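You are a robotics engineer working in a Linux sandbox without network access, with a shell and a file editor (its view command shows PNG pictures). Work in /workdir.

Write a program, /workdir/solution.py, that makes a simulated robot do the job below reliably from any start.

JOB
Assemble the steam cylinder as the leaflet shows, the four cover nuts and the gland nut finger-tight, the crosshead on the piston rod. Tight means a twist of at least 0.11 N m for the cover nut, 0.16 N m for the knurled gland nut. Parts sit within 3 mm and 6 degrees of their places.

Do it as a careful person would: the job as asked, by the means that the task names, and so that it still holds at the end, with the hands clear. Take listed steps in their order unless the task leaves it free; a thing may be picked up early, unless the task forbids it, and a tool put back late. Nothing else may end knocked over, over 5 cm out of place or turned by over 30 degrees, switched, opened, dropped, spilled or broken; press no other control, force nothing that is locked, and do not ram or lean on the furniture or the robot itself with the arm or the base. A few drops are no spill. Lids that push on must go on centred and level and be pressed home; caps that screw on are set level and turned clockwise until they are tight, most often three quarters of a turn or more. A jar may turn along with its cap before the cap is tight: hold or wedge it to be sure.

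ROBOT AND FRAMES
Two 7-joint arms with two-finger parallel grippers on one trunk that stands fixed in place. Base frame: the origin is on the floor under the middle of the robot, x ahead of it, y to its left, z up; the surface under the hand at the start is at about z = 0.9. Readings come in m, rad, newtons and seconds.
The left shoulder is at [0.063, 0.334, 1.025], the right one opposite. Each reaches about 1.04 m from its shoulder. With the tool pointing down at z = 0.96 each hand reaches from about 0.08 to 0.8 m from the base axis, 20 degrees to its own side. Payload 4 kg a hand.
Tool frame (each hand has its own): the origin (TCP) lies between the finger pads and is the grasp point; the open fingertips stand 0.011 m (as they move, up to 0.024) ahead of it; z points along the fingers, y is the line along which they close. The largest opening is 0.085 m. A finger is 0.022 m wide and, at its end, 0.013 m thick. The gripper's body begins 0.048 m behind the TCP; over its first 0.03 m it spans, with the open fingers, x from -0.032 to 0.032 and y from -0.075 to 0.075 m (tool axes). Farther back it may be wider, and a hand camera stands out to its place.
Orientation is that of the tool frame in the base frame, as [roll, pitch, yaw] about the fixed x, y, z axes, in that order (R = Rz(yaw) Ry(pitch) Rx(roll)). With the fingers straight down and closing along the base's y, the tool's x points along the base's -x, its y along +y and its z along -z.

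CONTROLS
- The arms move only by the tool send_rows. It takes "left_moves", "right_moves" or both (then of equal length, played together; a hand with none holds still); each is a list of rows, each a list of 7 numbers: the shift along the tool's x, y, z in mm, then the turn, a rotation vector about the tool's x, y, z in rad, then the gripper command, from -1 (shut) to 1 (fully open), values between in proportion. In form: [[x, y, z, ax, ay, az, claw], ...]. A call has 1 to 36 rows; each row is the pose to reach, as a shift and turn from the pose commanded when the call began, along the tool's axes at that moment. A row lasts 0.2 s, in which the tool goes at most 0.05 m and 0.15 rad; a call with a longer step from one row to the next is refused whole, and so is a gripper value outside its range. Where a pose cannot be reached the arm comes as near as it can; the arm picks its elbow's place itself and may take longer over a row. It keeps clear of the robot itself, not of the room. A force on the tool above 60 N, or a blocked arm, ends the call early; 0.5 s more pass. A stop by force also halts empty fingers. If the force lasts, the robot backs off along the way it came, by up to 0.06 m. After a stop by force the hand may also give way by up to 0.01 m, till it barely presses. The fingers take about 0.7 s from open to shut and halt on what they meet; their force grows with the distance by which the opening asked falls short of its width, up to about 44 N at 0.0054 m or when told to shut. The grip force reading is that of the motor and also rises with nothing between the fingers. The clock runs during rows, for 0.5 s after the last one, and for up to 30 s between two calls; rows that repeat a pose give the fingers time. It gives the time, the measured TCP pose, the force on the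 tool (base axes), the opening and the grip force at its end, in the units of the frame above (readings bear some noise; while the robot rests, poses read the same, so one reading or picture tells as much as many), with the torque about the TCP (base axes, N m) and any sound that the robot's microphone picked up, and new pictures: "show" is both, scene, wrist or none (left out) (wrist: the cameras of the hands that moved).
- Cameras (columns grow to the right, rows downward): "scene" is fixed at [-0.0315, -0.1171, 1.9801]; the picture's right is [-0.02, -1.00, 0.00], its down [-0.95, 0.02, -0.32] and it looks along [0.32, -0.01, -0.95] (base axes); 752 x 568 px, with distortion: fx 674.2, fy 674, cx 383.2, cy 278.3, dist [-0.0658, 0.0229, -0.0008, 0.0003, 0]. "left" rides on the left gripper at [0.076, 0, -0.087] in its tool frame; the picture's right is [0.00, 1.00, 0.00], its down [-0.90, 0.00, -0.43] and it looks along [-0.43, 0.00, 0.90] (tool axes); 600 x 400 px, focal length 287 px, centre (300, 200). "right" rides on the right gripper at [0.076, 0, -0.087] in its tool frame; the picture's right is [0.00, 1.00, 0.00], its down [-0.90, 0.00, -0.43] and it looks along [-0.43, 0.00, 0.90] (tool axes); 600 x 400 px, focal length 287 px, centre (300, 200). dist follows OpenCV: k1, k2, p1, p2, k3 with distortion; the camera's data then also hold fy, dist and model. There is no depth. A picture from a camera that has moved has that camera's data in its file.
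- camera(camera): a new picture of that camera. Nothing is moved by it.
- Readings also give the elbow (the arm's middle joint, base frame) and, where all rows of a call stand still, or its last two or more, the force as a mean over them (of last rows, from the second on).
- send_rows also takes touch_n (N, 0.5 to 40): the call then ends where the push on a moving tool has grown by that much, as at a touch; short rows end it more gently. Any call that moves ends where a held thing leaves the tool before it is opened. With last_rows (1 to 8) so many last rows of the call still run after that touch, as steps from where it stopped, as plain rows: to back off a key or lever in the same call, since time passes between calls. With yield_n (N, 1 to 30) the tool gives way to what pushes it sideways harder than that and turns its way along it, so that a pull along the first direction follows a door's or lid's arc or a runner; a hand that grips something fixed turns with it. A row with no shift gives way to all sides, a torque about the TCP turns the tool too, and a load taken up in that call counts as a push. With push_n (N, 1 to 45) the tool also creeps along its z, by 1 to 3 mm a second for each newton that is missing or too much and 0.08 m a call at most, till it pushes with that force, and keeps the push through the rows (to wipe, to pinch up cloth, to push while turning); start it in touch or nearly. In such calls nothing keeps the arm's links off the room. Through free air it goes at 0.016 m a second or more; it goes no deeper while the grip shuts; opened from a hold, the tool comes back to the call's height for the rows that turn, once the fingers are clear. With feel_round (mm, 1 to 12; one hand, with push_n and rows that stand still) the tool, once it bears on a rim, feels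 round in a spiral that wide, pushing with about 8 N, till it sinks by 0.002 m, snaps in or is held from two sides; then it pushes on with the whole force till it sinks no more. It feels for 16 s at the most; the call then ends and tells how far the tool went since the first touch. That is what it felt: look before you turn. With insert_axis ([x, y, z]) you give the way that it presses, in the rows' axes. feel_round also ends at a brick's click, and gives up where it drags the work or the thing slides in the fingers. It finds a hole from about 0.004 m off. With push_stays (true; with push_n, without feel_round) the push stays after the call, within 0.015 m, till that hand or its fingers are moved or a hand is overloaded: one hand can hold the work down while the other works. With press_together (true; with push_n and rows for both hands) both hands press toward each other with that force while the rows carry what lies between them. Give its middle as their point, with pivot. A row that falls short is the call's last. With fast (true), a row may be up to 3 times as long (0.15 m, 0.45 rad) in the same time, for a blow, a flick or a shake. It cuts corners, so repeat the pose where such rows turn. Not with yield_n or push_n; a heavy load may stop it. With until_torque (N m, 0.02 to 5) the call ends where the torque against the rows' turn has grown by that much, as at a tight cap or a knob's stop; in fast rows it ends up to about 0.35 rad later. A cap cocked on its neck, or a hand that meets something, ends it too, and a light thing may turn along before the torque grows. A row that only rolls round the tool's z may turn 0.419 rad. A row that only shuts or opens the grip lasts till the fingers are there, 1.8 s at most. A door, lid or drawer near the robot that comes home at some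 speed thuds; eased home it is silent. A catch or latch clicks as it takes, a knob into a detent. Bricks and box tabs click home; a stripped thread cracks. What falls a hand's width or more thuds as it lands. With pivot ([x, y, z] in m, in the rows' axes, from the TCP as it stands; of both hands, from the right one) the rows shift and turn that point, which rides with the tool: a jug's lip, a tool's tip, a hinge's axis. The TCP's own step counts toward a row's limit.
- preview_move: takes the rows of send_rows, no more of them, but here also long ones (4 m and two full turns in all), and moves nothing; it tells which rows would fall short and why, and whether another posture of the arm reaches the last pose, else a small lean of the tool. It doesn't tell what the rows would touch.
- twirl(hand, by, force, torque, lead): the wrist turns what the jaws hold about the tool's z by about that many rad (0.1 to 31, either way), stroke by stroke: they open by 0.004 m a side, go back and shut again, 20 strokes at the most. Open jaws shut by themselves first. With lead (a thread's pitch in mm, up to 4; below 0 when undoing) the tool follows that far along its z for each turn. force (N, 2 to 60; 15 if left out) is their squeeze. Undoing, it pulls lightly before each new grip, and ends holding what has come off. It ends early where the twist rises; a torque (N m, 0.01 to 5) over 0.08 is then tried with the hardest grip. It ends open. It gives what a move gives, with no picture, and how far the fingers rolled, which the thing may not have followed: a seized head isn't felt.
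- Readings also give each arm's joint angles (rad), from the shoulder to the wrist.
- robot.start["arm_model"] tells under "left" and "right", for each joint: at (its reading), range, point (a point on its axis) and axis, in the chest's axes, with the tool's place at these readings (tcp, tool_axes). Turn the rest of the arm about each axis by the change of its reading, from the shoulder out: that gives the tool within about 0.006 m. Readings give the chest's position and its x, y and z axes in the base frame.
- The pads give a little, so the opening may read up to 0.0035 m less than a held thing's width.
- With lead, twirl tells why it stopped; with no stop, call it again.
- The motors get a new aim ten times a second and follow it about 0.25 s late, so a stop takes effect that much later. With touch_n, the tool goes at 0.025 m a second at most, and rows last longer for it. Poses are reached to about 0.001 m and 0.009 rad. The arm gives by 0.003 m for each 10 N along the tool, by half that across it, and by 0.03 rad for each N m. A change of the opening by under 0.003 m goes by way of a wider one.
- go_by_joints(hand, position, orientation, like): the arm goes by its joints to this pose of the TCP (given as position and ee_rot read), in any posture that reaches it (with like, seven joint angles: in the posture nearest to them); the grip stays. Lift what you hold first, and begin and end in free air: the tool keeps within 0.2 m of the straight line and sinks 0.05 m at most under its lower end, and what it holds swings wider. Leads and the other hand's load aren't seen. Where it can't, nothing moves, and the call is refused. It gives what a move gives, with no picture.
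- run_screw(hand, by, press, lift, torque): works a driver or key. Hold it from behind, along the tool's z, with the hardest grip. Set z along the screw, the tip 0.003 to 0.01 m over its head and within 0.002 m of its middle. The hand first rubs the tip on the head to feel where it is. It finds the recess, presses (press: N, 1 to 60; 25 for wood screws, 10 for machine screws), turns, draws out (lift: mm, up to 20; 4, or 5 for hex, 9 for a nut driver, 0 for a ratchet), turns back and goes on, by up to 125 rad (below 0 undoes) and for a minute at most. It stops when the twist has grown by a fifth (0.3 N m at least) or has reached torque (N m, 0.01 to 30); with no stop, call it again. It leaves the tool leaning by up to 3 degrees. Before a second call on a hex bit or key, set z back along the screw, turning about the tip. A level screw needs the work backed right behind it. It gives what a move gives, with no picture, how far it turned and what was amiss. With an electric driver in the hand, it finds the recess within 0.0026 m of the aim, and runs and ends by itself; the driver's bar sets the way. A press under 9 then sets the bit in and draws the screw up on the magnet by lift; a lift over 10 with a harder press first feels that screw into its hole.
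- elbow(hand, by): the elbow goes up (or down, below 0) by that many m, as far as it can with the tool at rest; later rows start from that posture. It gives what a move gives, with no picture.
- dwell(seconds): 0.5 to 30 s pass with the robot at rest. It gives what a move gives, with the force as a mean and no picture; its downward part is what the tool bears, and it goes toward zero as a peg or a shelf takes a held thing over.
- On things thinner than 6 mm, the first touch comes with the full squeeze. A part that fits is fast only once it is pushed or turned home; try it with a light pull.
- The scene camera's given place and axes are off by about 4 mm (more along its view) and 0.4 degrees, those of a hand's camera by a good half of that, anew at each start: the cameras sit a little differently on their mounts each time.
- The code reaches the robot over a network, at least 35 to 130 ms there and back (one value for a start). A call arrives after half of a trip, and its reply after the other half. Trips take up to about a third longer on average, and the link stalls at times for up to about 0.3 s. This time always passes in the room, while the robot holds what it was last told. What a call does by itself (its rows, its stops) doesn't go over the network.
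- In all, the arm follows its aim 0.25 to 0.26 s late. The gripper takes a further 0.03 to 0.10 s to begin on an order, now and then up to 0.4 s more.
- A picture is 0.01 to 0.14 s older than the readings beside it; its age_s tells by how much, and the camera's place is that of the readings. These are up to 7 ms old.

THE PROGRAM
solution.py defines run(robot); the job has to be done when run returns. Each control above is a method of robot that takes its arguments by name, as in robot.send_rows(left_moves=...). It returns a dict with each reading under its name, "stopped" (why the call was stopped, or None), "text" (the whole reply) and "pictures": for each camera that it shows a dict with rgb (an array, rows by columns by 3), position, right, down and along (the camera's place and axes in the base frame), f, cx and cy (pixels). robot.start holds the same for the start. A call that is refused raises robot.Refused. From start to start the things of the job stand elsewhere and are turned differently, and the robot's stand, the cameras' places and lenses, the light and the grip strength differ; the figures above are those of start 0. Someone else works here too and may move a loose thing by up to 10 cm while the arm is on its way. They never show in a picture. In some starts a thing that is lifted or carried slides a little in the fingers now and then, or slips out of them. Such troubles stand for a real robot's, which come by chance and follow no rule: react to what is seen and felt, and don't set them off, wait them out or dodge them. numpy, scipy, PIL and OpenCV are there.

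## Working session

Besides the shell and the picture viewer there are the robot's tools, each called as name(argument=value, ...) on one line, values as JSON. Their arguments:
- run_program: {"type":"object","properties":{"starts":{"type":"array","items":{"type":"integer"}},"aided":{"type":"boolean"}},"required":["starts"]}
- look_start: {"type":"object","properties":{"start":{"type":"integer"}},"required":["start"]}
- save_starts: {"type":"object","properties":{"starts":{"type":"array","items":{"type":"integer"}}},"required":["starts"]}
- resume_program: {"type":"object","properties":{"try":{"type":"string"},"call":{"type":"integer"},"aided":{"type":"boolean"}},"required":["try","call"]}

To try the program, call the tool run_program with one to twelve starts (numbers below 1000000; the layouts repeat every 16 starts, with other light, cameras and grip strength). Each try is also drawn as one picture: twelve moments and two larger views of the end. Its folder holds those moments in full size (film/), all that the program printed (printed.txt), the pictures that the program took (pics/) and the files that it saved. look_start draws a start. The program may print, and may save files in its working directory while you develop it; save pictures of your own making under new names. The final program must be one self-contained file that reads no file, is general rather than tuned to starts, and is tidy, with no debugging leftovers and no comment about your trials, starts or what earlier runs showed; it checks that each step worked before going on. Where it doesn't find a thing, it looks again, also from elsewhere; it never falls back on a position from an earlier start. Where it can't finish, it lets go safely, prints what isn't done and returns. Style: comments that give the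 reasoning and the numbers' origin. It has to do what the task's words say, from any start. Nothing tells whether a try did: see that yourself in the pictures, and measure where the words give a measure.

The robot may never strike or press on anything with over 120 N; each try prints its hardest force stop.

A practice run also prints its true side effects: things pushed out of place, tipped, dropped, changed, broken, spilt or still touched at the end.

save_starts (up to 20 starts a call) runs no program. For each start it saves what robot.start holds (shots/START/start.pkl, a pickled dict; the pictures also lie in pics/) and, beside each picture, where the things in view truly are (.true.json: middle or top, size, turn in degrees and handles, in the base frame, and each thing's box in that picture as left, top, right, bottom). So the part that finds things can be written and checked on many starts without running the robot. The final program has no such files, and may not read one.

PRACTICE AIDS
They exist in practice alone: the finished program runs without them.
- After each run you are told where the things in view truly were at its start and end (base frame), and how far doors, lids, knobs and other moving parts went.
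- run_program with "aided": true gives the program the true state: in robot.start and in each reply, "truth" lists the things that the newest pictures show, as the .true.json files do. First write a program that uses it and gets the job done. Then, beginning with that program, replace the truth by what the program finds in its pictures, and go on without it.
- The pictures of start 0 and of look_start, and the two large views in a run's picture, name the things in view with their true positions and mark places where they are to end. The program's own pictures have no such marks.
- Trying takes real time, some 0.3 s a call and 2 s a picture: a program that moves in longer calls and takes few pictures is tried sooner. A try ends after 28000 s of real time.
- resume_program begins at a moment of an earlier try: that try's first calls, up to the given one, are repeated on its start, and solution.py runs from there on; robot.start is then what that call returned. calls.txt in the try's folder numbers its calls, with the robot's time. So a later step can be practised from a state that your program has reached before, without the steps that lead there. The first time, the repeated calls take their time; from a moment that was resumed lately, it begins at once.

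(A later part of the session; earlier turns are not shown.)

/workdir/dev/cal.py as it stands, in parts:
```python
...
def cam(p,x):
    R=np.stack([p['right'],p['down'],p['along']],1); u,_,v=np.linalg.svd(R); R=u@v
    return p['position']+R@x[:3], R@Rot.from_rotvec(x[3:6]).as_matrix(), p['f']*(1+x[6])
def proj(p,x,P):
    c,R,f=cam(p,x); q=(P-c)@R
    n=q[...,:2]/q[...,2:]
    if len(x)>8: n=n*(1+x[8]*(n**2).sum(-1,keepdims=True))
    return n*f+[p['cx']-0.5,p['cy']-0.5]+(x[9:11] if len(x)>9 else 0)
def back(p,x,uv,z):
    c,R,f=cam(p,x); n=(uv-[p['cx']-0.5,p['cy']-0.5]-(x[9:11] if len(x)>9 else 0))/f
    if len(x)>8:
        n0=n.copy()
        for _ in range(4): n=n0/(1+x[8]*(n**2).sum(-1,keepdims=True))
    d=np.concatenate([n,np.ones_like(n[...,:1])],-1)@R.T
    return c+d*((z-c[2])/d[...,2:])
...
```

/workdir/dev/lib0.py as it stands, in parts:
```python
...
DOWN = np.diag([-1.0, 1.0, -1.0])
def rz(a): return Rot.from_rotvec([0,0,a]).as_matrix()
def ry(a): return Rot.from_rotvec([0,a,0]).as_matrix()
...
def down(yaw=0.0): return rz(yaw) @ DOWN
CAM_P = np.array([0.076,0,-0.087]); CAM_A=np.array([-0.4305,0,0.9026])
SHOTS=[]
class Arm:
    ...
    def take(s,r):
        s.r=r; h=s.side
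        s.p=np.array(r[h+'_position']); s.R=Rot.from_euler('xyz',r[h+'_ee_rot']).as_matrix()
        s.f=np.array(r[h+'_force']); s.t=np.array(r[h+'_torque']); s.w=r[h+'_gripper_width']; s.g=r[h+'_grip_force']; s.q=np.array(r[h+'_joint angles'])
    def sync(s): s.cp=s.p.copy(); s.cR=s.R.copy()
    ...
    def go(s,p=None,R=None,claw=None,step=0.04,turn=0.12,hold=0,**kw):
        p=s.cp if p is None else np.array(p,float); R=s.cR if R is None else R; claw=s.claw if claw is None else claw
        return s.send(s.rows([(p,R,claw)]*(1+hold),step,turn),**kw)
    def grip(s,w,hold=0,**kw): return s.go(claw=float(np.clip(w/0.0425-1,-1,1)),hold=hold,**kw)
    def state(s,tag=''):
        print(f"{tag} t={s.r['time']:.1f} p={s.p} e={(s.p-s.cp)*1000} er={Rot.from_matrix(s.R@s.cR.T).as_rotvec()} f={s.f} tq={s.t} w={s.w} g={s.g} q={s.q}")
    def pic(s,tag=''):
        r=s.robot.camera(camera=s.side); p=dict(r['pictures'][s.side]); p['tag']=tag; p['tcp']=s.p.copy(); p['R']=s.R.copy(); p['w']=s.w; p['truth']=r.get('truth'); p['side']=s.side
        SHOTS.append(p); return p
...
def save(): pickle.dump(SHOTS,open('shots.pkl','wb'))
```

View /workdir/v/a.png

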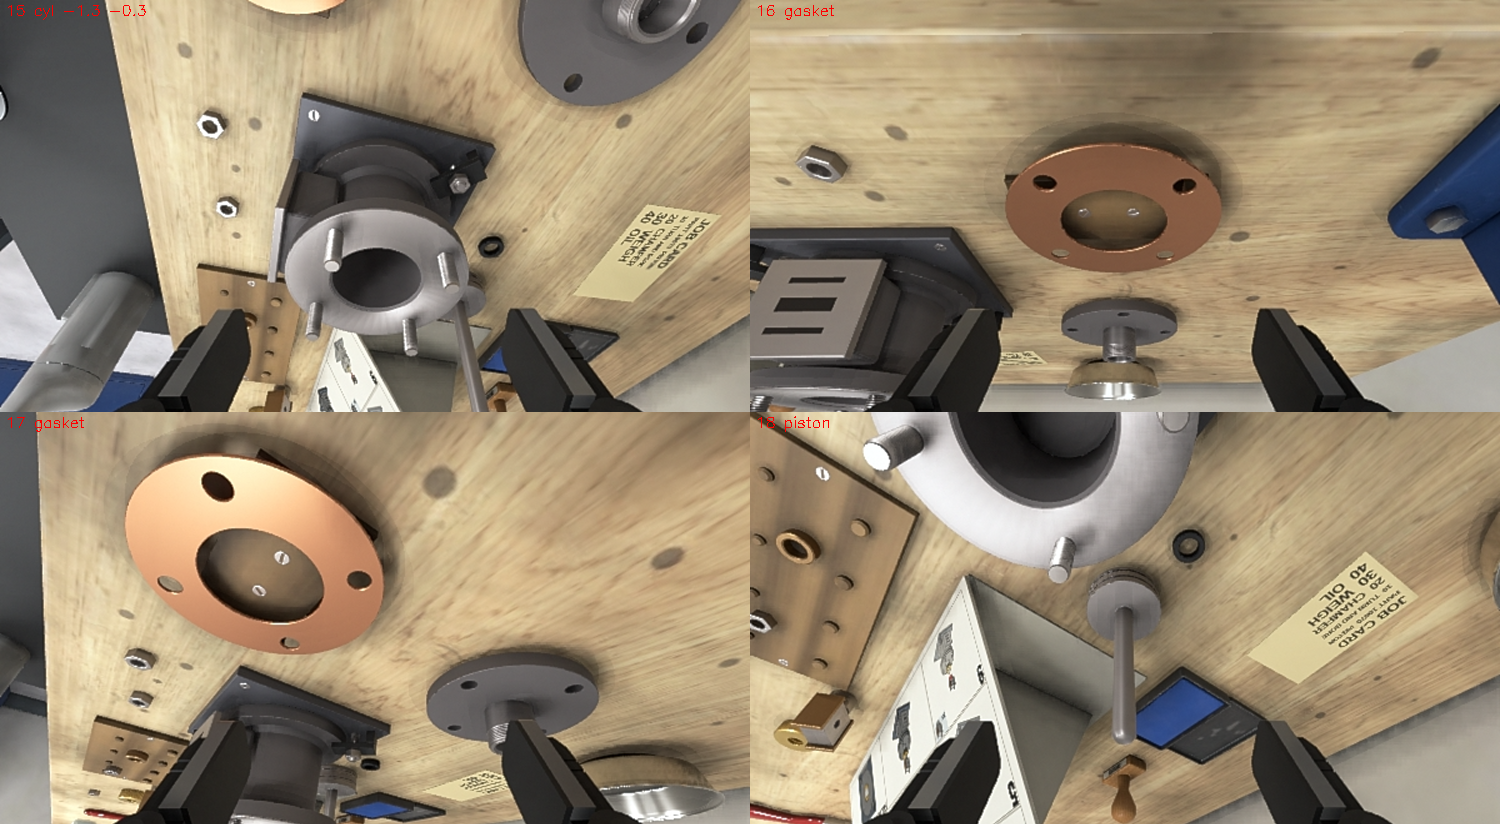

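```bash
cd /workdir && cat > dev/meas.py <<'EOF'
import sys; sys.path.insert(0,'/workdir/dev')
from cal import *
from scipy.ndimage import map_coordinates
def samp(p,uv):
    if 'g' not in p: p['g']=cv2.GaussianBlur(np.sqrt(p['rgb'].astype(np.float32)),(0,0),0.6)
    sh=uv.shape[:-1]; uv=uv.reshape(-1,2)
    return np.stack([map_coordinates(p['g'][...,c],[uv[:,1],uv[:,0]],order=1,mode='nearest') for c in range(3)],-1).reshape(*sh,3)
def fitc(S,x,v,free=(1,1,1,1),side=None,rng=(5,3,2,1.5),name=''):
    v=np.array(v,float); a=np.linspace(0,2*np.pi,72,endpoint=False); U=np.stack([np.cos(a),np.sin(a),0*a],1); T=np.stack([-np.sin(a),np.cos(a),0*a],1)
    free=np.array(free,bool)
    for r in rng:
        obs=[]
        for p in S:
            P=v[:3]+v[3]*U; uv=proj(p,x,P); t=proj(p,x,P+T*1e-4)-uv; t/=np.linalg.norm(t,axis=1,keepdims=True); n=t[:,::-1]*[1,-1]
            s=np.arange(-r-1,r+1.01,0.25); I=samp(p,uv[:,None]+s[None,:,None]*n[:,None]); G=np.linalg.norm(I[:,4:]-I[:,:-4],axis=2); k=G.argmax(1)
            ok=(k>0)&(k<G.shape[1]-1)&(G.max(1)>0.4)&(uv[:,0]>5)&(uv[:,0]<595)&(uv[:,1]>5)&(uv[:,1]<330)&((uv[:,1]<240)|(abs(uv[:,0]-300)<95))
            if side: ok&=((p['position']-P)*U).sum(1)*side>0
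            obs.append((p,ok,uv+s[2:-2][k][:,None]*n,n))
        def f(w):
            u=v.copy();u[free]=w
            return np.concatenate([((proj(p,x,u[:3]+u[3]*U)-q)*n).sum(1)[ok] for p,ok,q,n in obs])
        o=least_squares(f,v[free],loss='cauchy',f_scale=0.5,x_scale=0.001); v[free]=o.x
    print(name,(v*1000).round(2),'n',len(o.fun),'med',np.median(abs(o.fun)).round(2))
    return v
def ortho(p,x,c,z,half,res):
    g=np.arange(-half,half,res); X,Y=np.meshgrid(c[0]-g,c[1]-g,indexing='ij')
    uv=proj(p,x,np.stack([X,Y,np.full_like(X,z)],-1)).astype(np.float32)
    return cv2.remap(p['rgb'],uv,None,cv2.INTER_CUBIC)[:,:,::-1].copy()
def side(p,x,c,z0,z1,half,res):
    d=np.array(c[:2])-p['position'][:2]; d/=np.linalg.norm(d); u=np.array([d[1],-d[0]])
    Z,G=np.meshgrid(np.arange(z1,z0,-res),np.arange(-half,half,res),indexing='ij')
    uv=proj(p,x,np.stack([c[0]+G*u[0],c[1]+G*u[1],Z],-1)).astype(np.float32)
    im=cv2.remap(p['rgb'],uv,None,cv2.INTER_CUBIC)[:,:,::-1].copy()
    for z in np.arange(np.ceil(z0*100),z1*100):
        y=int((z1-z/100)/res); cv2.line(im,(0,y),(8,y),(0,0,255)); cv2.putText(im,f'{z:.0f}',(10,y+3),0,0.35,(0,0,255)); cv2.line(im,(im.shape[1]//2-3,y),(im.shape[1]//2+3,y),(0,255,0))
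    return im
def grid(im,res,step=0.01):
    n=im.shape[0]
    for i in np.arange(-20,21):
        for j in np.arange(-20,21):
            cv2.circle(im,(int(round(n/2+i*step/res)),int(round(n/2+j*step/res))),2 if i%5==0 and j%5==0 else 0,(0,255,0) if (i or j) else (0,0,255),-1)
    return im
EOF
cat > /tmp/m1.py <<'EOF'
import sys; sys.path.insert(0,'/workdir/dev')
from meas import *
S=pickle.load(open('runs/003_start0/shots.pkl','rb')); x=np.load('runs/003_start0/x.npy')
C=S[8:16]
print(back(S[13],x,np.array([[255.,207]]),0.99))
for z in (0.985,0.99,0.995,1.0):
    v=fitc(C,x,[0.40,0.08,z,0.0305],rng=(12,8,5,3,2),name='bore')
cv2.imwrite('v/a.png',np.hstack([grid(ortho(S[i],x,v,v[2],0.1,0.0004),0.0004) for i in (8,10,12)]))
EOF
python3 /tmp/m1.py
```

```text
[[0.405  0.0663 0.99  ]]
bore [ 405.44   79.36 1002.47   31.33] n 487 med 0.62
bore [406.04  78.83 998.75  30.21] n 506 med 0.22
bore [406.03  78.83 998.75  30.21] n 508 med 0.22
bore [ 405.51   79.43 1002.44   31.33] n 487 med 0.6
```

View /workdir/v/a.png

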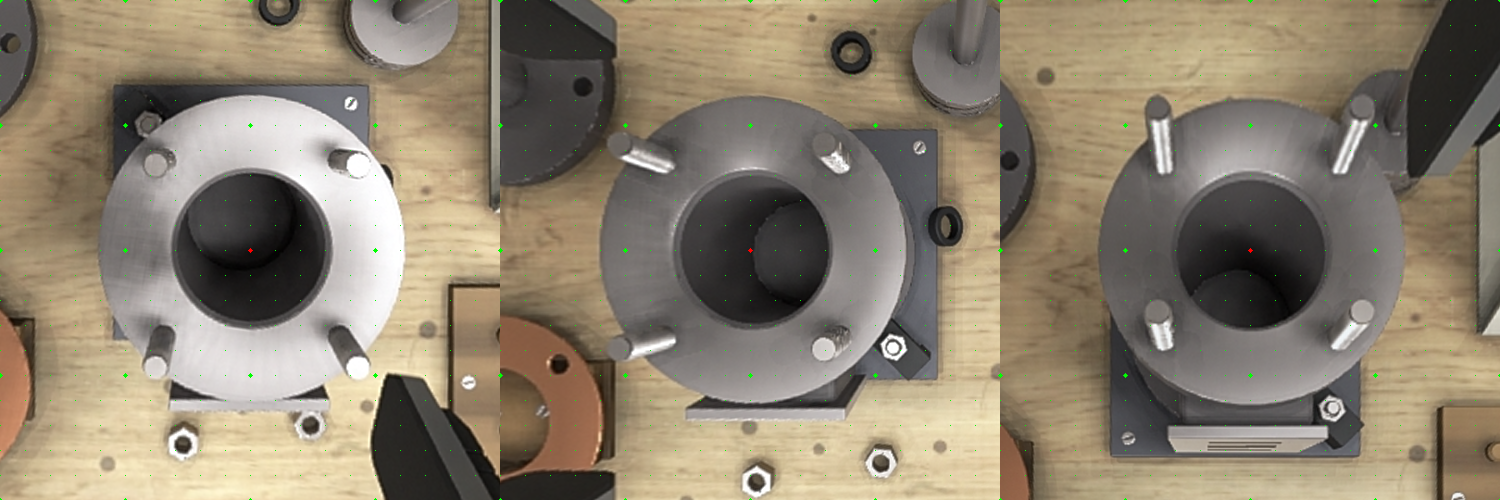

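```bash
cd /workdir && cat > /tmp/m1.py <<'EOF'
import sys; sys.path.insert(0,'/workdir/dev')
from meas import *
S=pickle.load(open('runs/003_start0/shots.pkl','rb')); x=np.load('runs/003_start0/x.npy')
S2=pickle.load(open('runs/002_start0/shots.pkl','rb'))
C=S[8:16]
v=fitc(C,x,[0.406,0.079,1.0,0.0615],name='flange',rng=(3,2,1.5))
fitc(C,x,[0.406,0.079,1.0,0.0322],name='chamfer',rng=(1,1,1))
fitc(C,x,[0.406,0.079,0.988,0.062],name='flange low',side=1,rng=(3,2,1.5),free=(0,0,1,0))
fitc(C,x,[0.406,0.079,0.925,0.030],name='bottom',rng=(8,5,3,2),free=(0,0,1,0),side=-1)
for sx in (1,-1):
  for sy in (1,-1): fitc(C,x,[0.406+sx*0.0354,0.079+sy*0.0354,1.029,0.0045],name='stud',rng=(4,3,2,1.5))
G=S[:8]+[S2[13],S2[14],S[17]]
v=fitc(G,x,[0.308,0.263,0.917,0.062],name='gasket')
fitc(G,x,[0.308,0.263,0.917,0.031],name='gasket in')
for k in range(4):
    a=np.radians(42+90*k); h=fitc([S2[13],S2[14],S[17]],x,[0.308+0.05*np.cos(a),0.263+0.05*np.sin(a),v[2],0.006],free=(1,1,0,1),name='hole'); print(np.linalg.norm(h[:2]-v[:2]))
K=S[:8]+[S2[15],S2[16]]
v=fitc(K,x,[0.509,0.263,0.913,0.062],name='cover')
fitc(K,x,[0.509,0.263,0.946,0.016],name='boss',rng=(3,2,1.5))
fitc(K,x,[0.509,0.263,0.946,0.0125],name='boss in',rng=(2,1.5,1))
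for k in range(4):
    a=np.radians(84+90*k); h=fitc([S2[15],S2[16]],x,[0.509+0.05*np.cos(a),0.263+0.05*np.sin(a),v[2],0.006],free=(1,1,0,1),name='hole'); print(np.linalg.norm(h[:2]-v[:2]))
P=[S[8],S[10],S[18],S[9],S[11]]
fitc(P,x,[0.52,-0.01,0.922,0.030],name='piston')
fitc(P,x,[0.529,0.057,0.909,0.012],name='ring',rng=(2,1.5))
fitc(P,x,[0.529,0.057,0.909,0.0075],name='ring in',rng=(2,1.5))
a=np.hstack([side(S[18],x,[0.52,-0.01],0.87,1.06,0.04,0.00033),side(S2[16],x,[0.509,0.263],0.82,1.01,0.07,0.00033),side(S2[12],x,[0.406,0.079],0.87,1.06,0.09,0.00033)])
b=np.hstack([grid(ortho(S2[15],x,[0.509,0.263],0.946,0.03,0.00015),0.00015,0.005),grid(ortho(S2[12],x,[0.406,0.079],0.911,0.1,0.0005),0.0005),grid(ortho(S[7],x,[0.308,0.263],0.915,0.1,0.0005),0.0005)])
w=min(a.shape[1],b.shape[1])
cv2.imwrite('v/a.png',np.vstack([a[:,:w],b[:,:w]]))
EOF
python3 /tmp/m1.py
```

```text
flange [ 405.95   78.82 1001.03   61.78] n 534 med 0.26
chamfer [ 405.96   78.73 1001.33   32.23] n 504 med 0.25
flange low [406.    79.   990.07  62.  ] n 72 med 0.37
bottom [406.    79.   924.13  30.  ] n 296 med 0.48
stud [ 441.22  114.04 1027.88    4.19] n 529 med 0.48
stud [ 441.15   43.48 1028.17    4.11] n 506 med 0.27
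stud [ 370.74  114.13 1028.1     4.04] n 543 med 0.28
stud [ 370.64   43.58 1028.21    4.02] n 517 med 0.26
gasket [307.96 262.31 917.29  61.6 ] n 696 med 0.25
gasket in [307.82 262.35 916.95  31.32] n 748 med 0.25
hole [344.51 295.77 917.29   5.73] n 216 med 0.26
0.049554470165413214
hole [274.13 298.93 917.29   5.92] n 216 med 0.27
0.04985212924420364
hole [271.07 228.42 917.29   6.09] n 204 med 0.25
0.05009419017509628
hole [341.45 225.47 917.29   5.79] n 213 med 0.38
0.04979288792310631
cover [508.9  261.87 916.17  61.9 ] n 571 med 0.25
boss [510.7  263.26 946.13  14.52] n 530 med 0.56
boss in [508.95 262.02 944.94  12.33] n 547 med 0.24
hole [513.95 311.54 916.17   5.72] n 144 med 0.25
0.049923849421227774
hole [459.49 266.87 916.17   5.82] n 144 med 0.25
0.04966771320862135
hole [504.25 212.35 916.17   5.7 ] n 144 med 0.25
0.049742149340529694
hole [558.59 257.02 916.17   5.68] n 72 med 0.22
0.0499233261062612
piston [520.29 -11.69 924.45  29.92] n 229 med 0.25
ring [528.71  56.27 906.72  12.54] n 342 med 0.38
ring in [529.15  56.24 904.54   6.77] n 335 med 0.31
```

View /workdir/v/a.png

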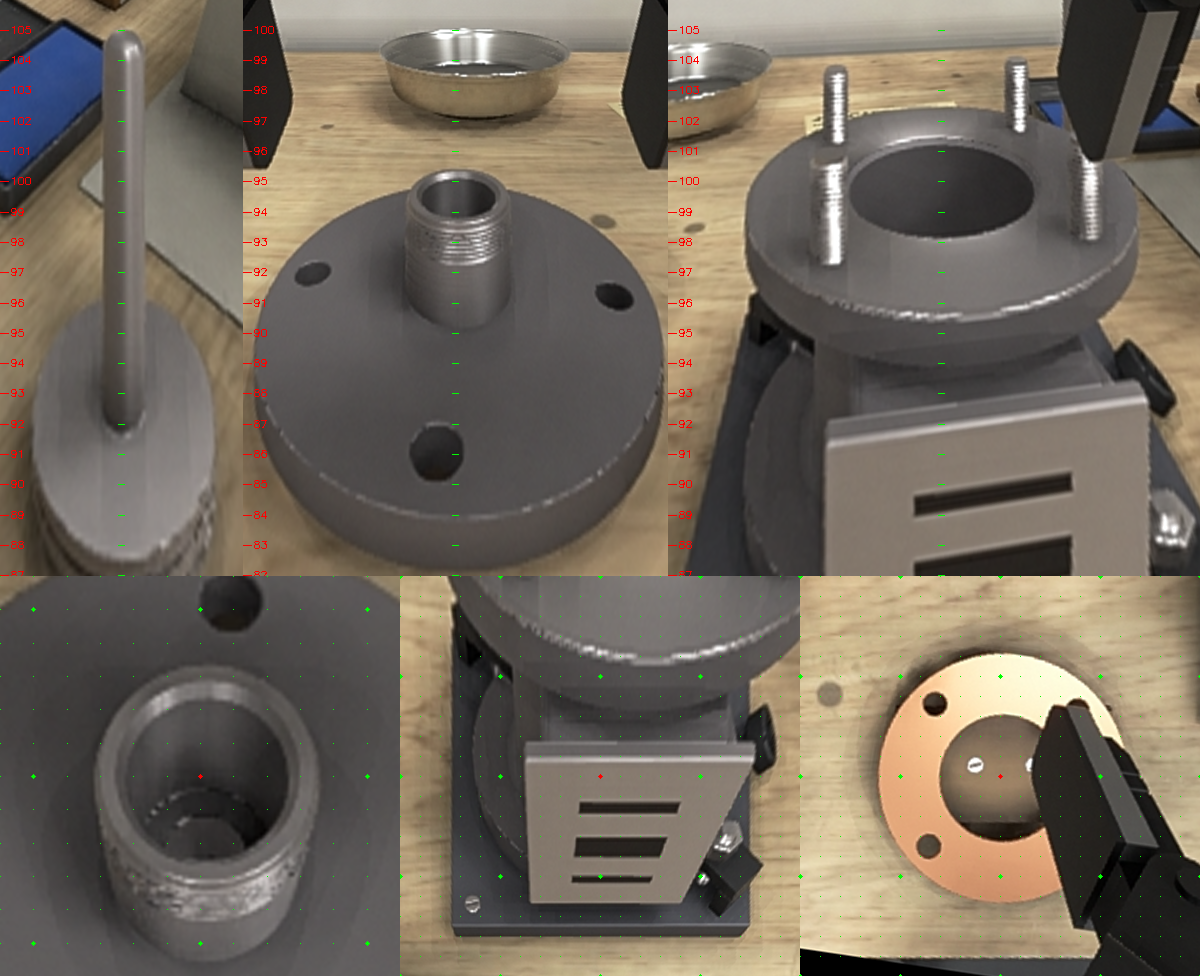

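```bash
cd /workdir && grep -o '^[a-z]* [-0-9. ]*t=.* p=\[[^]]*\]\|q=.*' runs/003_start0/printed.txt | paste - - | head -12; grep allow runs/003_start0/printed.txt; python3 - <<'EOF'
import pickle,numpy as np
from scipy.spatial.transform import Rotation as Rot
np.set_printoptions(precision=4, suppress=True, linewidth=200)
for st in (0,1,2):
  s=pickle.load(open(f'/workdir/shots/{st}/start.pkl','rb'))
  for side in ('left','right'):
    m=s['arm_model'][side]
    def fk(q):
        R=np.eye(3);t=np.zeros(3);pts=[];ax=[]
        for a,p,q0,qq in zip(m['axis'],m['point'],m['at'],q):
            a=np.array(a)/np.linalg.norm(a);p=np.array(p)
            pts.append(R@p+t);ax.append(R@a)
            Q=Rot.from_rotvec(a*(qq-q0)).as_matrix()
            t=t+R@(p-Q@p);R=R@Q
        return np.array(pts),np.array(ax),R@m['tcp']+t,R@np.array(m['tool_axes']).T
    pts,ax,p,R=fk(np.zeros(7))
    if st==0: print(side,np.hstack([pts,ax]),p,R,sep='\n')
    else: print(side,p)
EOF
```

```text
cal 0 0 t=5.9 p=[0.334  0.3305 1.109 ]	q=[0.02 0.   0.  ] w=0.0855 g=0.2 q=[ 0.606 -0.127  0.531  1.759  0.063  1.492  3.06 ]
cal 0 0.45 t=9.0 p=[0.4327 0.3306 1.088 ]	q=[ 0.04 -0.04 -0.01] w=0.0855 g=0.0 q=[ 2.545 -0.682  1.998  1.215  0.414  2.005  2.672]
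cal 0.8 0 t=11.6 p=[0.3677 0.2984 1.0657]	q=[ 0.01  0.   -0.01] w=0.0855 g=0.1 q=[ 1.981  0.066  2.004  1.819 -0.059  1.346  2.379]
cal 1.57 0 t=14.0 p=[0.4    0.2633 1.1095]	q=[ 0.02 -0.02 -0.01] w=0.0855 g=0.0 q=[ 2.234 -0.136  1.944  1.599  0.126  1.494  1.276]
cal 1.57 0.45 t=15.9 p=[0.3999 0.3639 1.0694]	q=[0.01 0.02 0.02] w=0.0855 g=0.0 q=[ 1.787 -0.312  2.035  1.7   -0.162  1.421  1.861]
cal 2.3 0 t=18.4 p=[0.4293 0.2971 1.0665]	q=[-0.01  0.    0.  ] w=0.0855 g=0.1 q=[ 2.368 -0.215  2.15   1.655  0.183  1.37   0.599]
cal 3.0 0 t=20.6 p=[0.466  0.3213 1.1101]	q=[0.01 0.01 0.  ] w=0.0855 g=0.1 q=[ 2.498 -0.272  2.316  1.424  0.197  1.527 -0.028]
cal 3.0 0.45 t=22.6 p=[0.3681 0.3337 1.0678]	q=[ 0.   -0.02 -0.01] w=0.0855 g=0.0 q=[ 2.293  0.382  2.789  2.15  -0.466  1.019  0.819]
cyl 3.0 0.2 t=26.4 p=[0.396  0.1008 1.1019]	q=[0.   0.02 0.01] w=0.0855 g=0.0 q=[ 2.763 -0.171  1.96   1.621  0.288  1.304 -0.702]
cyl 2.3 0.1 t=28.6 p=[0.4041 0.0934 1.1019]	q=[-0.01  0.02  0.01] w=0.0855 g=0.0 q=[ 2.752 -0.377  1.808  1.515  0.377  1.435 -0.098]
cyl 1.57 0.0 t=31.0 p=[0.3996 0.0814 1.1014]	q=[-0.02 -0.04 -0.01] w=0.0855 g=0.0 q=[ 2.904 -0.559  1.695  1.41   0.555  1.641  0.431]
cyl 0.8 0 t=33.4 p=[0.3872 0.0861 1.1021]	q=[-0.02  0.01  0.02] w=0.0855 g=0.0 q=[ 2.876 -0.684  1.456  1.449  0.689  1.737  1.028]
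left
[[ 0.06    0.33   -0.1284  0.      0.     -1.    ]
 [ 0.06    0.3354 -0.      0.      1.      0.    ]
 [ 0.06    0.3418  0.2103 -0.0001  0.      1.    ]
 [ 0.06    0.3353  0.4207  0.0001  1.      0.    ]
 [ 0.0599  0.3289  0.6292 -0.0001  0.      1.    ]
 [ 0.0599  0.3288  0.7351  0.0002  1.     -0.    ]
 [ 0.0598  0.3287  0.9026 -0.0002  0.      1.    ]]
[0.0598 0.3287 1.0446]
[[-1.     -0.0002 -0.0002]
 [ 0.0002 -1.      0.    ]
 [-0.0002  0.      1.    ]]
right
[[ 0.06   -0.33   -0.1284  0.      0.      1.    ]
 [ 0.06   -0.3354 -0.      0.      1.      0.    ]
 [ 0.0599 -0.3418  0.2104 -0.     -0.     -1.    ]
 [ 0.06   -0.3353  0.4207  0.      1.     -0.0001]
 [ 0.0599 -0.3289  0.6291  0.0001 -0.     -1.    ]
 [ 0.0599 -0.3287  0.7351  0.      1.     -0.0001]
 [ 0.0598 -0.3286  0.9026  0.0001 -0.     -1.    ]]
[ 0.0597 -0.3286  1.0446]
[[-1.      0.0001 -0.0001]
 [-0.0001 -1.      0.    ]
 [-0.0001  0.      1.    ]]
left [0.0602 0.3285 1.0446]
right [ 0.0601 -0.3286  1.0446]
left [0.0601 0.3286 1.0446]
right [ 0.0601 -0.3287  1.0447]
```

View /workdir/runs/003_start0/film.png

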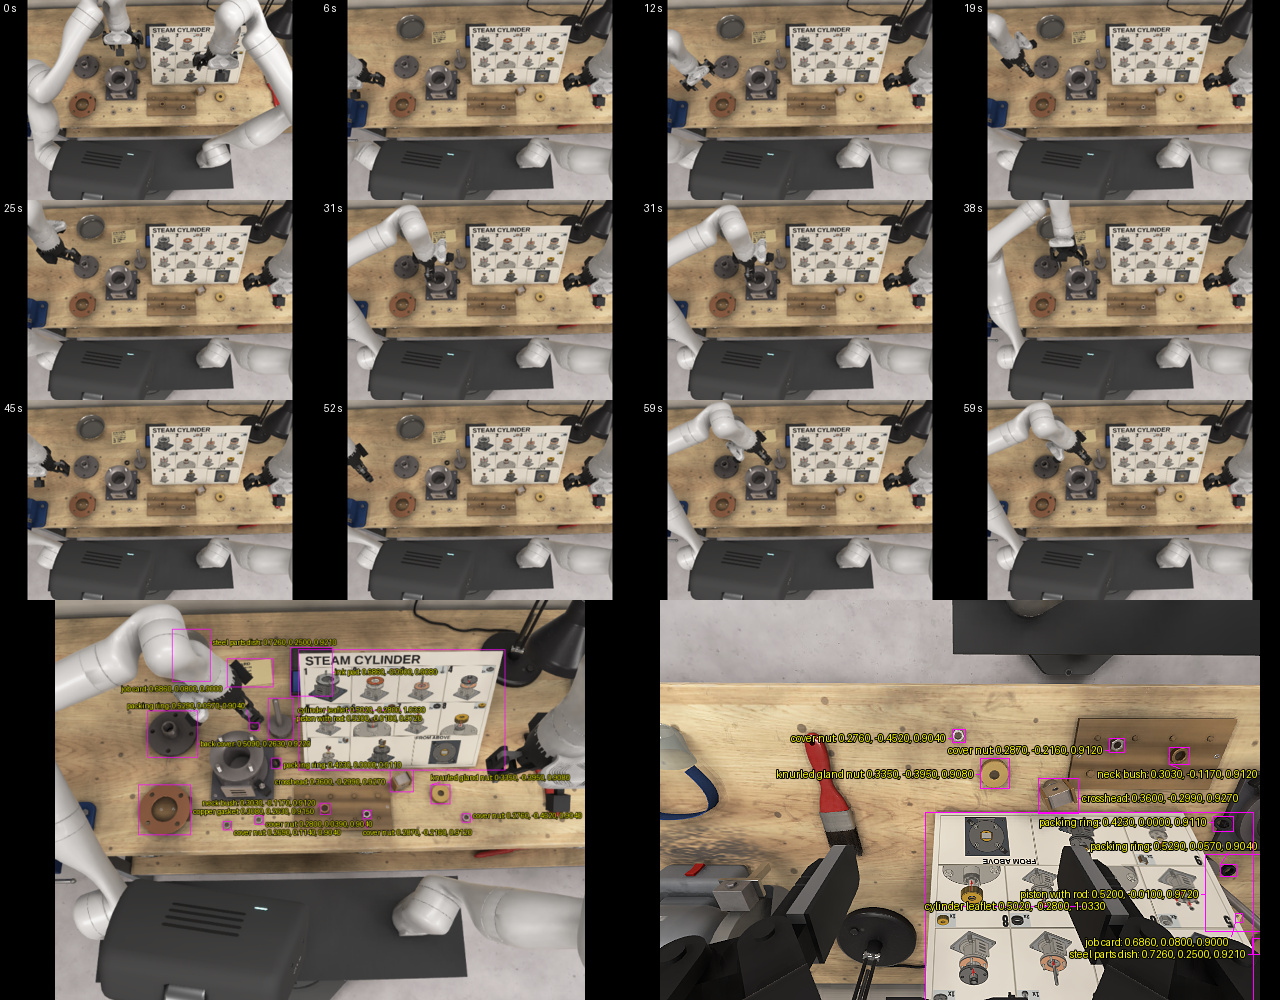

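```bash
cd /workdir && cat > dev/lib1.py <<'EOF'
class Kin:
    def __init__(s, start, side):
        m=start['arm_model'][side]; s.sign=1 if side=='left' else -1
        s.ax=np.array(m['axis']); s.ax/=np.linalg.norm(s.ax,axis=1,keepdims=True); s.pt=np.array(m['point'])+start['chest position']
        s.at=np.array(m['at']); s.tcp=np.array(m['tcp'])+start['chest position']; s.R0=Rot.from_matrix(np.array(m['tool_axes']).T).as_matrix(); s.lim=np.array(m['range'])
    def fk(s,q):
        Q=Rot.from_rotvec(s.ax*(q-s.at)[:,None]).as_matrix(); R=np.eye(3); t=np.zeros(3); pts=[]; ax=[]
        for a,p,M in zip(s.ax,s.pt,Q):
            pts.append(R@p+t); ax.append(R@a); t=t+R@(p-M@p); R=R@M
        return R@s.tcp+t,R@s.R0,np.array(pts),np.array(ax)
    def ik(s,p,R,q3=0.0):
        d=p-R[:,2]*0.3095-s.pt[1]; az=np.arctan2(d[1],d[0]); L=np.linalg.norm(d); a,b=0.4207,0.3144
        if L>a+b-0.005: return None
        q4=np.arccos(np.clip((L*L-a*a-b*b)/(2*a*b),-1,1)); q2=np.arccos(d[2]/L)-np.arctan2(b*np.sin(q4),a+b*np.cos(q4))
        W=(rz(az)@ry(q2+q4)).T@R@np.diag([-1,-1,1.]); 
        q5=np.arctan2(W[1,2],W[0,2]); q6=np.arccos(np.clip(W[2,2],-1,1)); q7=np.arctan2(W[2,1],-W[2,0])
        q=np.array([-s.sign*az,q2,q3,q4,s.sign*q5,q6,s.sign*q7]); free=[0,1,3,4,5,6]
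        for _ in range(12):
            p1,R1,pts,ax=s.fk(q); e=np.r_[p-p1,Rot.from_matrix(R@R1.T).as_rotvec()]
            if np.abs(e).max()<2e-4: break
            J=np.hstack([np.cross(ax,p1-pts),ax]).T[:,free]; q[free]+=np.linalg.solve(J.T@J+1e-5*np.eye(6),J.T@e)
        else: return None
        q=(q+np.pi)%(2*np.pi)-np.pi
        return q if np.all((q>s.lim[:,0]+0.02)&(q<s.lim[:,1]-0.02)) else None
def jump(A,p,R):
    if not hasattr(A,'kin'): A.kin=Kin(A.robot.start,A.side)
    p=np.array(p,float); q=A.kin.ik(p,R); t0=A.r['time']
    assert q is not None,('noik',p)
    r=A.robot.go_by_joints(hand=A.side,position=p.tolist(),orientation=Rot.from_matrix(R).as_euler('xyz').tolist(),like=q.tolist())
    A.take(r); A.cp,A.cR=p.copy(),R.copy()
    if r['stopped']: print('STOP',r['stopped']); A.sync()
    print('jump dq',np.abs(A.q-q).max().round(3),'dt',round(r['time']-t0,1),'e',(A.p-p)*1000)
    return r
def jlook(A,target,dist,R,tag=''):
    jump(A,np.array(target)-R@(CAM_P+CAM_A*dist),R); return A.pic(tag)
def settle(A,p,R=None,n=3,tol=0.0003):
    R=A.cR if R is None else R; p=np.array(p,float)
    A.go(p,R,hold=1)
    for i in range(n):
        e=p-A.p; er=Rot.from_matrix(R@A.R.T).as_rotvec()
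        print('  settle',e*1000,er)
        if np.linalg.norm(e)<tol and np.linalg.norm(er)<0.003: break
        A.go(A.cp+e,Rot.from_rotvec(er).as_matrix()@A.cR,hold=1)
EOF
cat > dev/e3.py <<'EOF'
def run(robot):
    L,R=Arm(robot,'left'),Arm(robot,'right')
    jump(R,[0.25,-0.40,1.22],down(-0.6))
    r=jump(L,[0.26,0.09,1.08],down(np.pi/2)); print(r['text'])
    Rl=rz(np.pi/2)@ry(-1.1)@DOWN
    jlook(R,[0.26,0.09,1.14],0.22,Rl,'open')
    L.grip(0.025,hold=4); L.state(); R.pic('25')
    L.grip(0.05,hold=4); L.state(); R.pic('50')
    jump(L,[0.26,0.09,1.08],down(np.pi)); R.pic('side')
    for s in SHOTS: s['other']=(L.p.copy(),L.R.copy())
    jump(R,[0.25,-0.40,1.22],down(-0.6))
    jump(L,[0.42,0.42,1.0],down(np.pi/2))
    for w in (0.0,0.017,0.03,0.05,0.085):
        L.grip(w,hold=4)
        settle(L,[0.42,0.42,0.935])
        r=L.go([0.42,0.42,0.90],step=0.002,touch_n=3); L.state(f'touch {w}')
        L.go(L.cp+[0,0,0.002],hold=2); L.state('  up2')
        L.go([0.42,0.42,0.935])
    print(r['text'])
    save()
EOF
cat dev/lib0.py dev/lib1.py dev/e3.py > solution.py; python3 - <<'EOF'
import pickle
exec(open('/workdir/solution.py').read())
s=pickle.load(open('/workdir/shots/0/start.pkl','rb'))
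K=Kin(s,'left'); print(K.ik(np.array([0.26,0.09,1.08]),down(np.pi/2)),K.ik(np.array([0.4594,0.0234,1.1736]),down(0)),K.ik(np.array([0.26,0.09,1.08]),down(np.pi)))
K=Kin(s,'right'); Rl=rz(np.pi/2)@ry(-1.1)@DOWN;p=np.array([0.26,0.09,1.14])-Rl@(CAM_P+CAM_A*0.22); print(p,K.ik(p,Rl),K.ik(np.array([0.25,-0.40,1.22]),down(-0.6)))
EOF
```

```text
[0.8723 0.0072 0.     1.7428 0.0001 1.3918 0.6985] [0.6523 0.501  0.     0.7818 0.0001 1.859  2.4893] [ 0.8723  0.0072  0.      1.7428  0.0001  1.3918 -0.8723]
[ 0.26   -0.0179  1.1739] [ 0.1731 -0.2072  0.      2.178  -1.1836  1.2473 -1.2763] [-0.3606 -0.2329  0.      1.4955 -0.0001  1.8791  2.9023]
```

```bash
cd /workdir && sed -i 's/\[0.26,0.09,1.14\],0.22,Rl/[0.26,0.09,1.14],0.28,Rl/; s/r=jump(L,\[0.26,0.09,1.08\],down(np.pi\/2))/r=jump(L,[0.26,0.09,1.08],down(np.pi*1.5))/' dev/e3.py && cat dev/lib0.py dev/lib1.py dev/e3.py > solution.py
```

```text
(no output)
```

run_program(starts=[0])

```text
start 0: the program ran to its end; ended at 120 s after 52 calls; force stops 0; side effects: none; picture: runs/004_start0/film.png
truly, at the start (base frame, m): piston with rod middle [0.52, -0.01, 0.972], turned 79.0 degrees; copper gasket middle [0.308, 0.263, 0.915], turned -93.0 degrees; back cover middle [0.509, 0.263, 0.922], turned 39.0 degrees; neck bush middle [0.303, -0.117, 0.912], turned 125.0 degrees; packing ring middle [0.529, 0.057, 0.904], turned 37.0 degrees; packing ring middle [0.423, 0.0, 0.911], turned 14.0 degrees; crosshead middle [0.36, -0.299, 0.927], turned -66.0 degrees; cover nut middle [0.28, 0.039, 0.904], turned 175.0 degrees; cover nut middle [0.287, -0.216, 0.912], turned -142.0 degrees; cover nut middle [0.276, -0.452, 0.904], turned 173.0 degrees; cover nut middle [0.269, 0.114, 0.904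], turned 29.0 degrees; knurled gland nut middle [0.335, -0.395, 0.908], turned 69.0 degrees; cylinder leaflet middle [0.502, -0.28, 1.033], turned -90.0 degrees; ink pad middle [0.686, -0.09, 0.908], turned -90.0 degrees; job card middle [0.686, 0.08, 0.9], turned -84.0 degrees; steel parts dish middle [0.726, 0.25, 0.921], turned -90.0 degrees
truly, at the end (base frame, m): piston with rod middle [0.52, -0.01, 0.972], turned 79.0 degrees; copper gasket middle [0.308, 0.263, 0.915], turned -93.0 degrees; back cover middle [0.509, 0.263, 0.922], turned 39.0 degrees; neck bush middle [0.303, -0.117, 0.912], turned 125.0 degrees; packing ring middle [0.529, 0.057, 0.904], turned 37.0 degrees; packing ring middle [0.423, 0.0, 0.911], turned 14.0 degrees; crosshead middle [0.36, -0.299, 0.927], turned -66.0 degrees; cover nut middle [0.28, 0.039, 0.904], turned 175.0 degrees; cover nut middle [0.287, -0.216, 0.912], turned -142.0 degrees; cover nut middle [0.276, -0.452, 0.904], turned 173.0 degrees; cover nut middle [0.269, 0.114, 0.904], turned 29.0 degrees; knurled gland nut middle [0.335, -0.395, 0.908], turned 69.0 degrees; left fitting bench drawer middle [0.418, 0.331, 0.777], slid to 0.0 (shut 0.0, open 0.445); vice jaw middle [0.211, 0.52, 0.97], slid to 0.0 (shut 0.0, open 0.08); steel parts dish middle [0.726, 0.25, 0.921], turned -90.0 degrees; cylinder leaflet middle [0.502, -0.28, 1.033], turned -90.0 degrees
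truly, parts that move: left fitting bench drawer slides from 0 (shut) to 445 (open) mm: 0 at the start, 0 to 0 on the way, 0 at the end; vice jaw slides from 0 (shut) to 80 (open) mm: 0 at the start, 0 to 0 on the way, 0 at the end; vice screw bar turns from 0 (shut) to 200 (open) degrees: 0 at the start, 0 to 0 on the way, 0 at the end
 tq=[-0.03  0.02  0.  ] w=0.0302 g=0.0 q=[-0.243  0.3    0.002  1.932  0.009  0.913  1.803]
  up2 t=95.9 p=[0.4205 0.4202 0.925 ] e=[ 0.7  0.  -0.8] er=[0. 0. 0.] f=[ 0.2  0.5 -0.3] tq=[ 0.   -0.01  0.02] w=0.0302 g=0.1 q=[-0.243  0.3    0.     1.929  0.009  0.918  1.803]
  settle [-0.4 -0.3  0.7] [0. 0. 0.]
  settle [ 0.   0.  -0.5] [0. 0. 0.]
  settle [ 0.   0.  -0.5] [0. 0. 0.]
STOP stopped in row 9 (left hand): the force on the tool changed by as much as was asked; the commanded pose now lies on the row's line, as far along as the tool got
touch 0.05 t=105.4 p=[0.4199 0.4197 0.921 ] e=[0. 0. 0.] er=[0. 0. 0.] f=[-0.4 -0.2  1. ] tq=[ 0.   -0.04  0.  ] w=0.0499 g=0.1 q=[-0.244  0.305 -0.002  1.937  0.009  0.904  1.801]
  up2 t=106.7 p=[0.4198 0.4198 0.9225] e=[-0.1  0.1 -0.5] er=[0. 0. 0.] f=[-0.2  0.5  0.6] tq=[-0.02  0.   -0.02] w=0.0499 g=0.1 q=[-0.244  0.304 -0.002  1.936  0.009  0.909  1.801]
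  settle [ 0.7 -0.7  0.1] [0. 0. 0.]
  settle [-0.3 -0.8  0.1] [0. 0. 0.]
  settle [-0.5  0.8  0.2] [0. 0. 0.]
STOP stopped in row 15 (left hand): the force on the tool changed by as much as was asked; the commanded pose now lies on the row's line, as far along as the tool got
touch 0.085 t=117.4 p=[0.4198 0.4202 0.9112] e=[0. 0. 0.] er=[0. 0. 0.] f=[-0.1  0.   1.3] tq=[-0.01 -0.02  0.  ] w=0.0847 g=0.1 q=[-0.25   0.321 -0.005  1.953  0.01   0.871  1.801]
  up2 t=118.6 p=[0.4202 0.4202 0.9134] e=[0.4 0.  0.2] er=[-0.     0.002  0.   ] f=[ 0.3  0.5 -0.5] tq=[ 0.01  0.   -0.03] w=0.0847 g=0.0 q=[-0.248  0.318 -0.005  1.95   0.01   0.88   1.799]
time: 117.4
left_position: [0.4198, 0.4202, 0.9112]
left_ee_rot: [3.136, 0.005, -1.564]
left_force: [-0.1, 0.0, 1.3]
left_torque: [-0.01, -0.02, 0.0]
left_gripper_width: 0.0847
left_grip_force: 0.1
left_joint angles: [-0.25, 0.321, -0.005, 1.953, 0.01, 0.871, 1.801]
left_elbow: [0.1848, 0.3674, 1.4234]
right_position: [0.2503, -0.3999, 1.2202]
right_ee_rot: [3.138, 0.0, 2.543]
right_force: [0.1, 0.1, -0.9]
right_torque: [-0.02, 0.02, 0.01]
right_gripper_width: 0.0849
right_grip_force: 0.1
right_joint angles: [-0.271, -0.236, 0.059, 1.497, 0.012, 1.878, 2.876]
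right_elbow: [-0.0378, -0.309, 1.4348]
left joints allow a turn about the tool's z of: [2.618, -6.109]
chest position: [0.0001, 0.0001, 1.0247]
chest axes: [[1.0, 0.0, 0.0], [0.0, 1.0, 0.0], [0.0, 0.0, 1.0]]
stopped in row 15 (left hand): the force on the tool changed by as much as was asked; the commanded pose now lies on the row's line, as far along as the tool got
```

```bash
cd /workdir && grep -v STOP runs/004_start0/printed.txt | grep 'jump\|touch\|settle' | cut -c1-150; cat > /tmp/m1.py <<'EOF'
import sys; sys.path.insert(0,'/workdir/dev')
from meas import *
S=pickle.load(open('runs/004_start0/shots.pkl','rb')); x=np.zeros(8)
ims=[]
for i in (0,1,3):
    p=S[i]; Z,X=np.meshgrid(np.arange(0.24,-0.04,-0.0004),np.arange(-0.1,0.1,0.0004)*(1 if i<3 else 1.2),indexing='ij')
    im=cv2.remap(p['rgb'],proj(p,x,np.stack([0.26+X,0.09+0*X-0.011,1.08+Z],-1)).astype(np.float32),None,cv2.INTER_CUBIC)[:,:,::-1].copy()
    im=(255*(im/255.)**0.6).astype(np.uint8)
    for z in range(-3,24):
        for xx in range(-11,12):
            cv2.circle(im,(int(250+xx*25/(1 if i<3 else 1.2)),int((24-z)*25)),2 if z%5==0 and xx%5==0 else 0,(0,255,0) if (z or xx) else (0,0,255),-1)
    ims.append(im)
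cv2.imwrite('v/a.png',np.hstack(ims))
EOF
python3 /tmp/m1.py
```

```text
jump dq 0.057 dt 6.5 e [ 0.1 -0.4 -0.5]
jump dq 0.033 dt 21.4 e [-0.3  0.3  0.1]
jump dq 0.008 dt 27.4 e [ 0.3    -0.4988  0.2208]
jump dq 0.009 dt 5.5 e [ 0.   0.  -0.3]
jump dq 0.09 dt 22.7 e [0.4 0.1 0.3]
jump dq 0.009 dt 21.1 e [ 0.   0.3 -0.3]
  settle [ 0.2 -0.4 -0.3] [0.003  0.0004 0.0012]
  settle [ 0.2 -0.2 -0.5] [-0.005   0.0016  0.0002]
  settle [-0.2  0.6  0.7] [0.004  0.0006 0.0022]
touch 0.0 t=73.8 p=[0.4198 0.4202 0.9241] e=[0. 0. 0.] er=[0. 0. 0.] f=[-0.9  0.2  0.2] tq=[ 0.04 -0.03  0.02] w=0.0 g=33.6 q=[-0.241  0.297  0.005  1
  settle [-0.9  0.1  1. ] [-0.     0.001  0.   ]
  settle [ 0.2  0.1 -0.7] [-0.     0.001  0.   ]
  settle [1.1 0.  0.4] [-0.     0.001  0.   ]
touch 0.017 t=84.3 p=[0.4213 0.4201 0.9244] e=[0. 0. 0.] er=[0. 0. 0.] f=[-0.2 -0.1  1.1] tq=[ 0.    0.02 -0.03] w=0.0168 g=0.0 q=[-0.241  0.304  0.00
  settle [0.3 0.2 0.3] [0. 0. 0.]
  settle [0.3 0.2 0.3] [0. 0. 0.]
  settle [0.3 0.2 0.2] [0. 0. 0.]
touch 0.03 t=94.7 p=[0.4198 0.4202 0.9238] e=[0. 0. 0.] er=[0. 0. 0.] f=[ 0.  -0.9  1.1] tq=[-0.03  0.02  0.  ] w=0.0302 g=0.0 q=[-0.243  0.3    0.002
  settle [-0.4 -0.3  0.7] [0. 0. 0.]
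  settle [ 0.   0.  -0.5] [0. 0. 0.]
  settle [ 0.   0.  -0.5] [0. 0. 0.]
touch 0.05 t=105.4 p=[0.4199 0.4197 0.921 ] e=[0. 0. 0.] er=[0. 0. 0.] f=[-0.4 -0.2  1. ] tq=[ 0.   -0.04  0.  ] w=0.0499 g=0.1 q=[-0.244  0.305 -0.00
  settle [ 0.7 -0.7  0.1] [0. 0. 0.]
  settle [-0.3 -0.8  0.1] [0. 0. 0.]
  settle [-0.5  0.8  0.2] [0. 0. 0.]
touch 0.085 t=117.4 p=[0.4198 0.4202 0.9112] e=[0. 0. 0.] er=[0. 0. 0.] f=[-0.1  0.   1.3] tq=[-0.01 -0.02  0.  ] w=0.0847 g=0.1 q=[-0.25   0.321 -0.0
```

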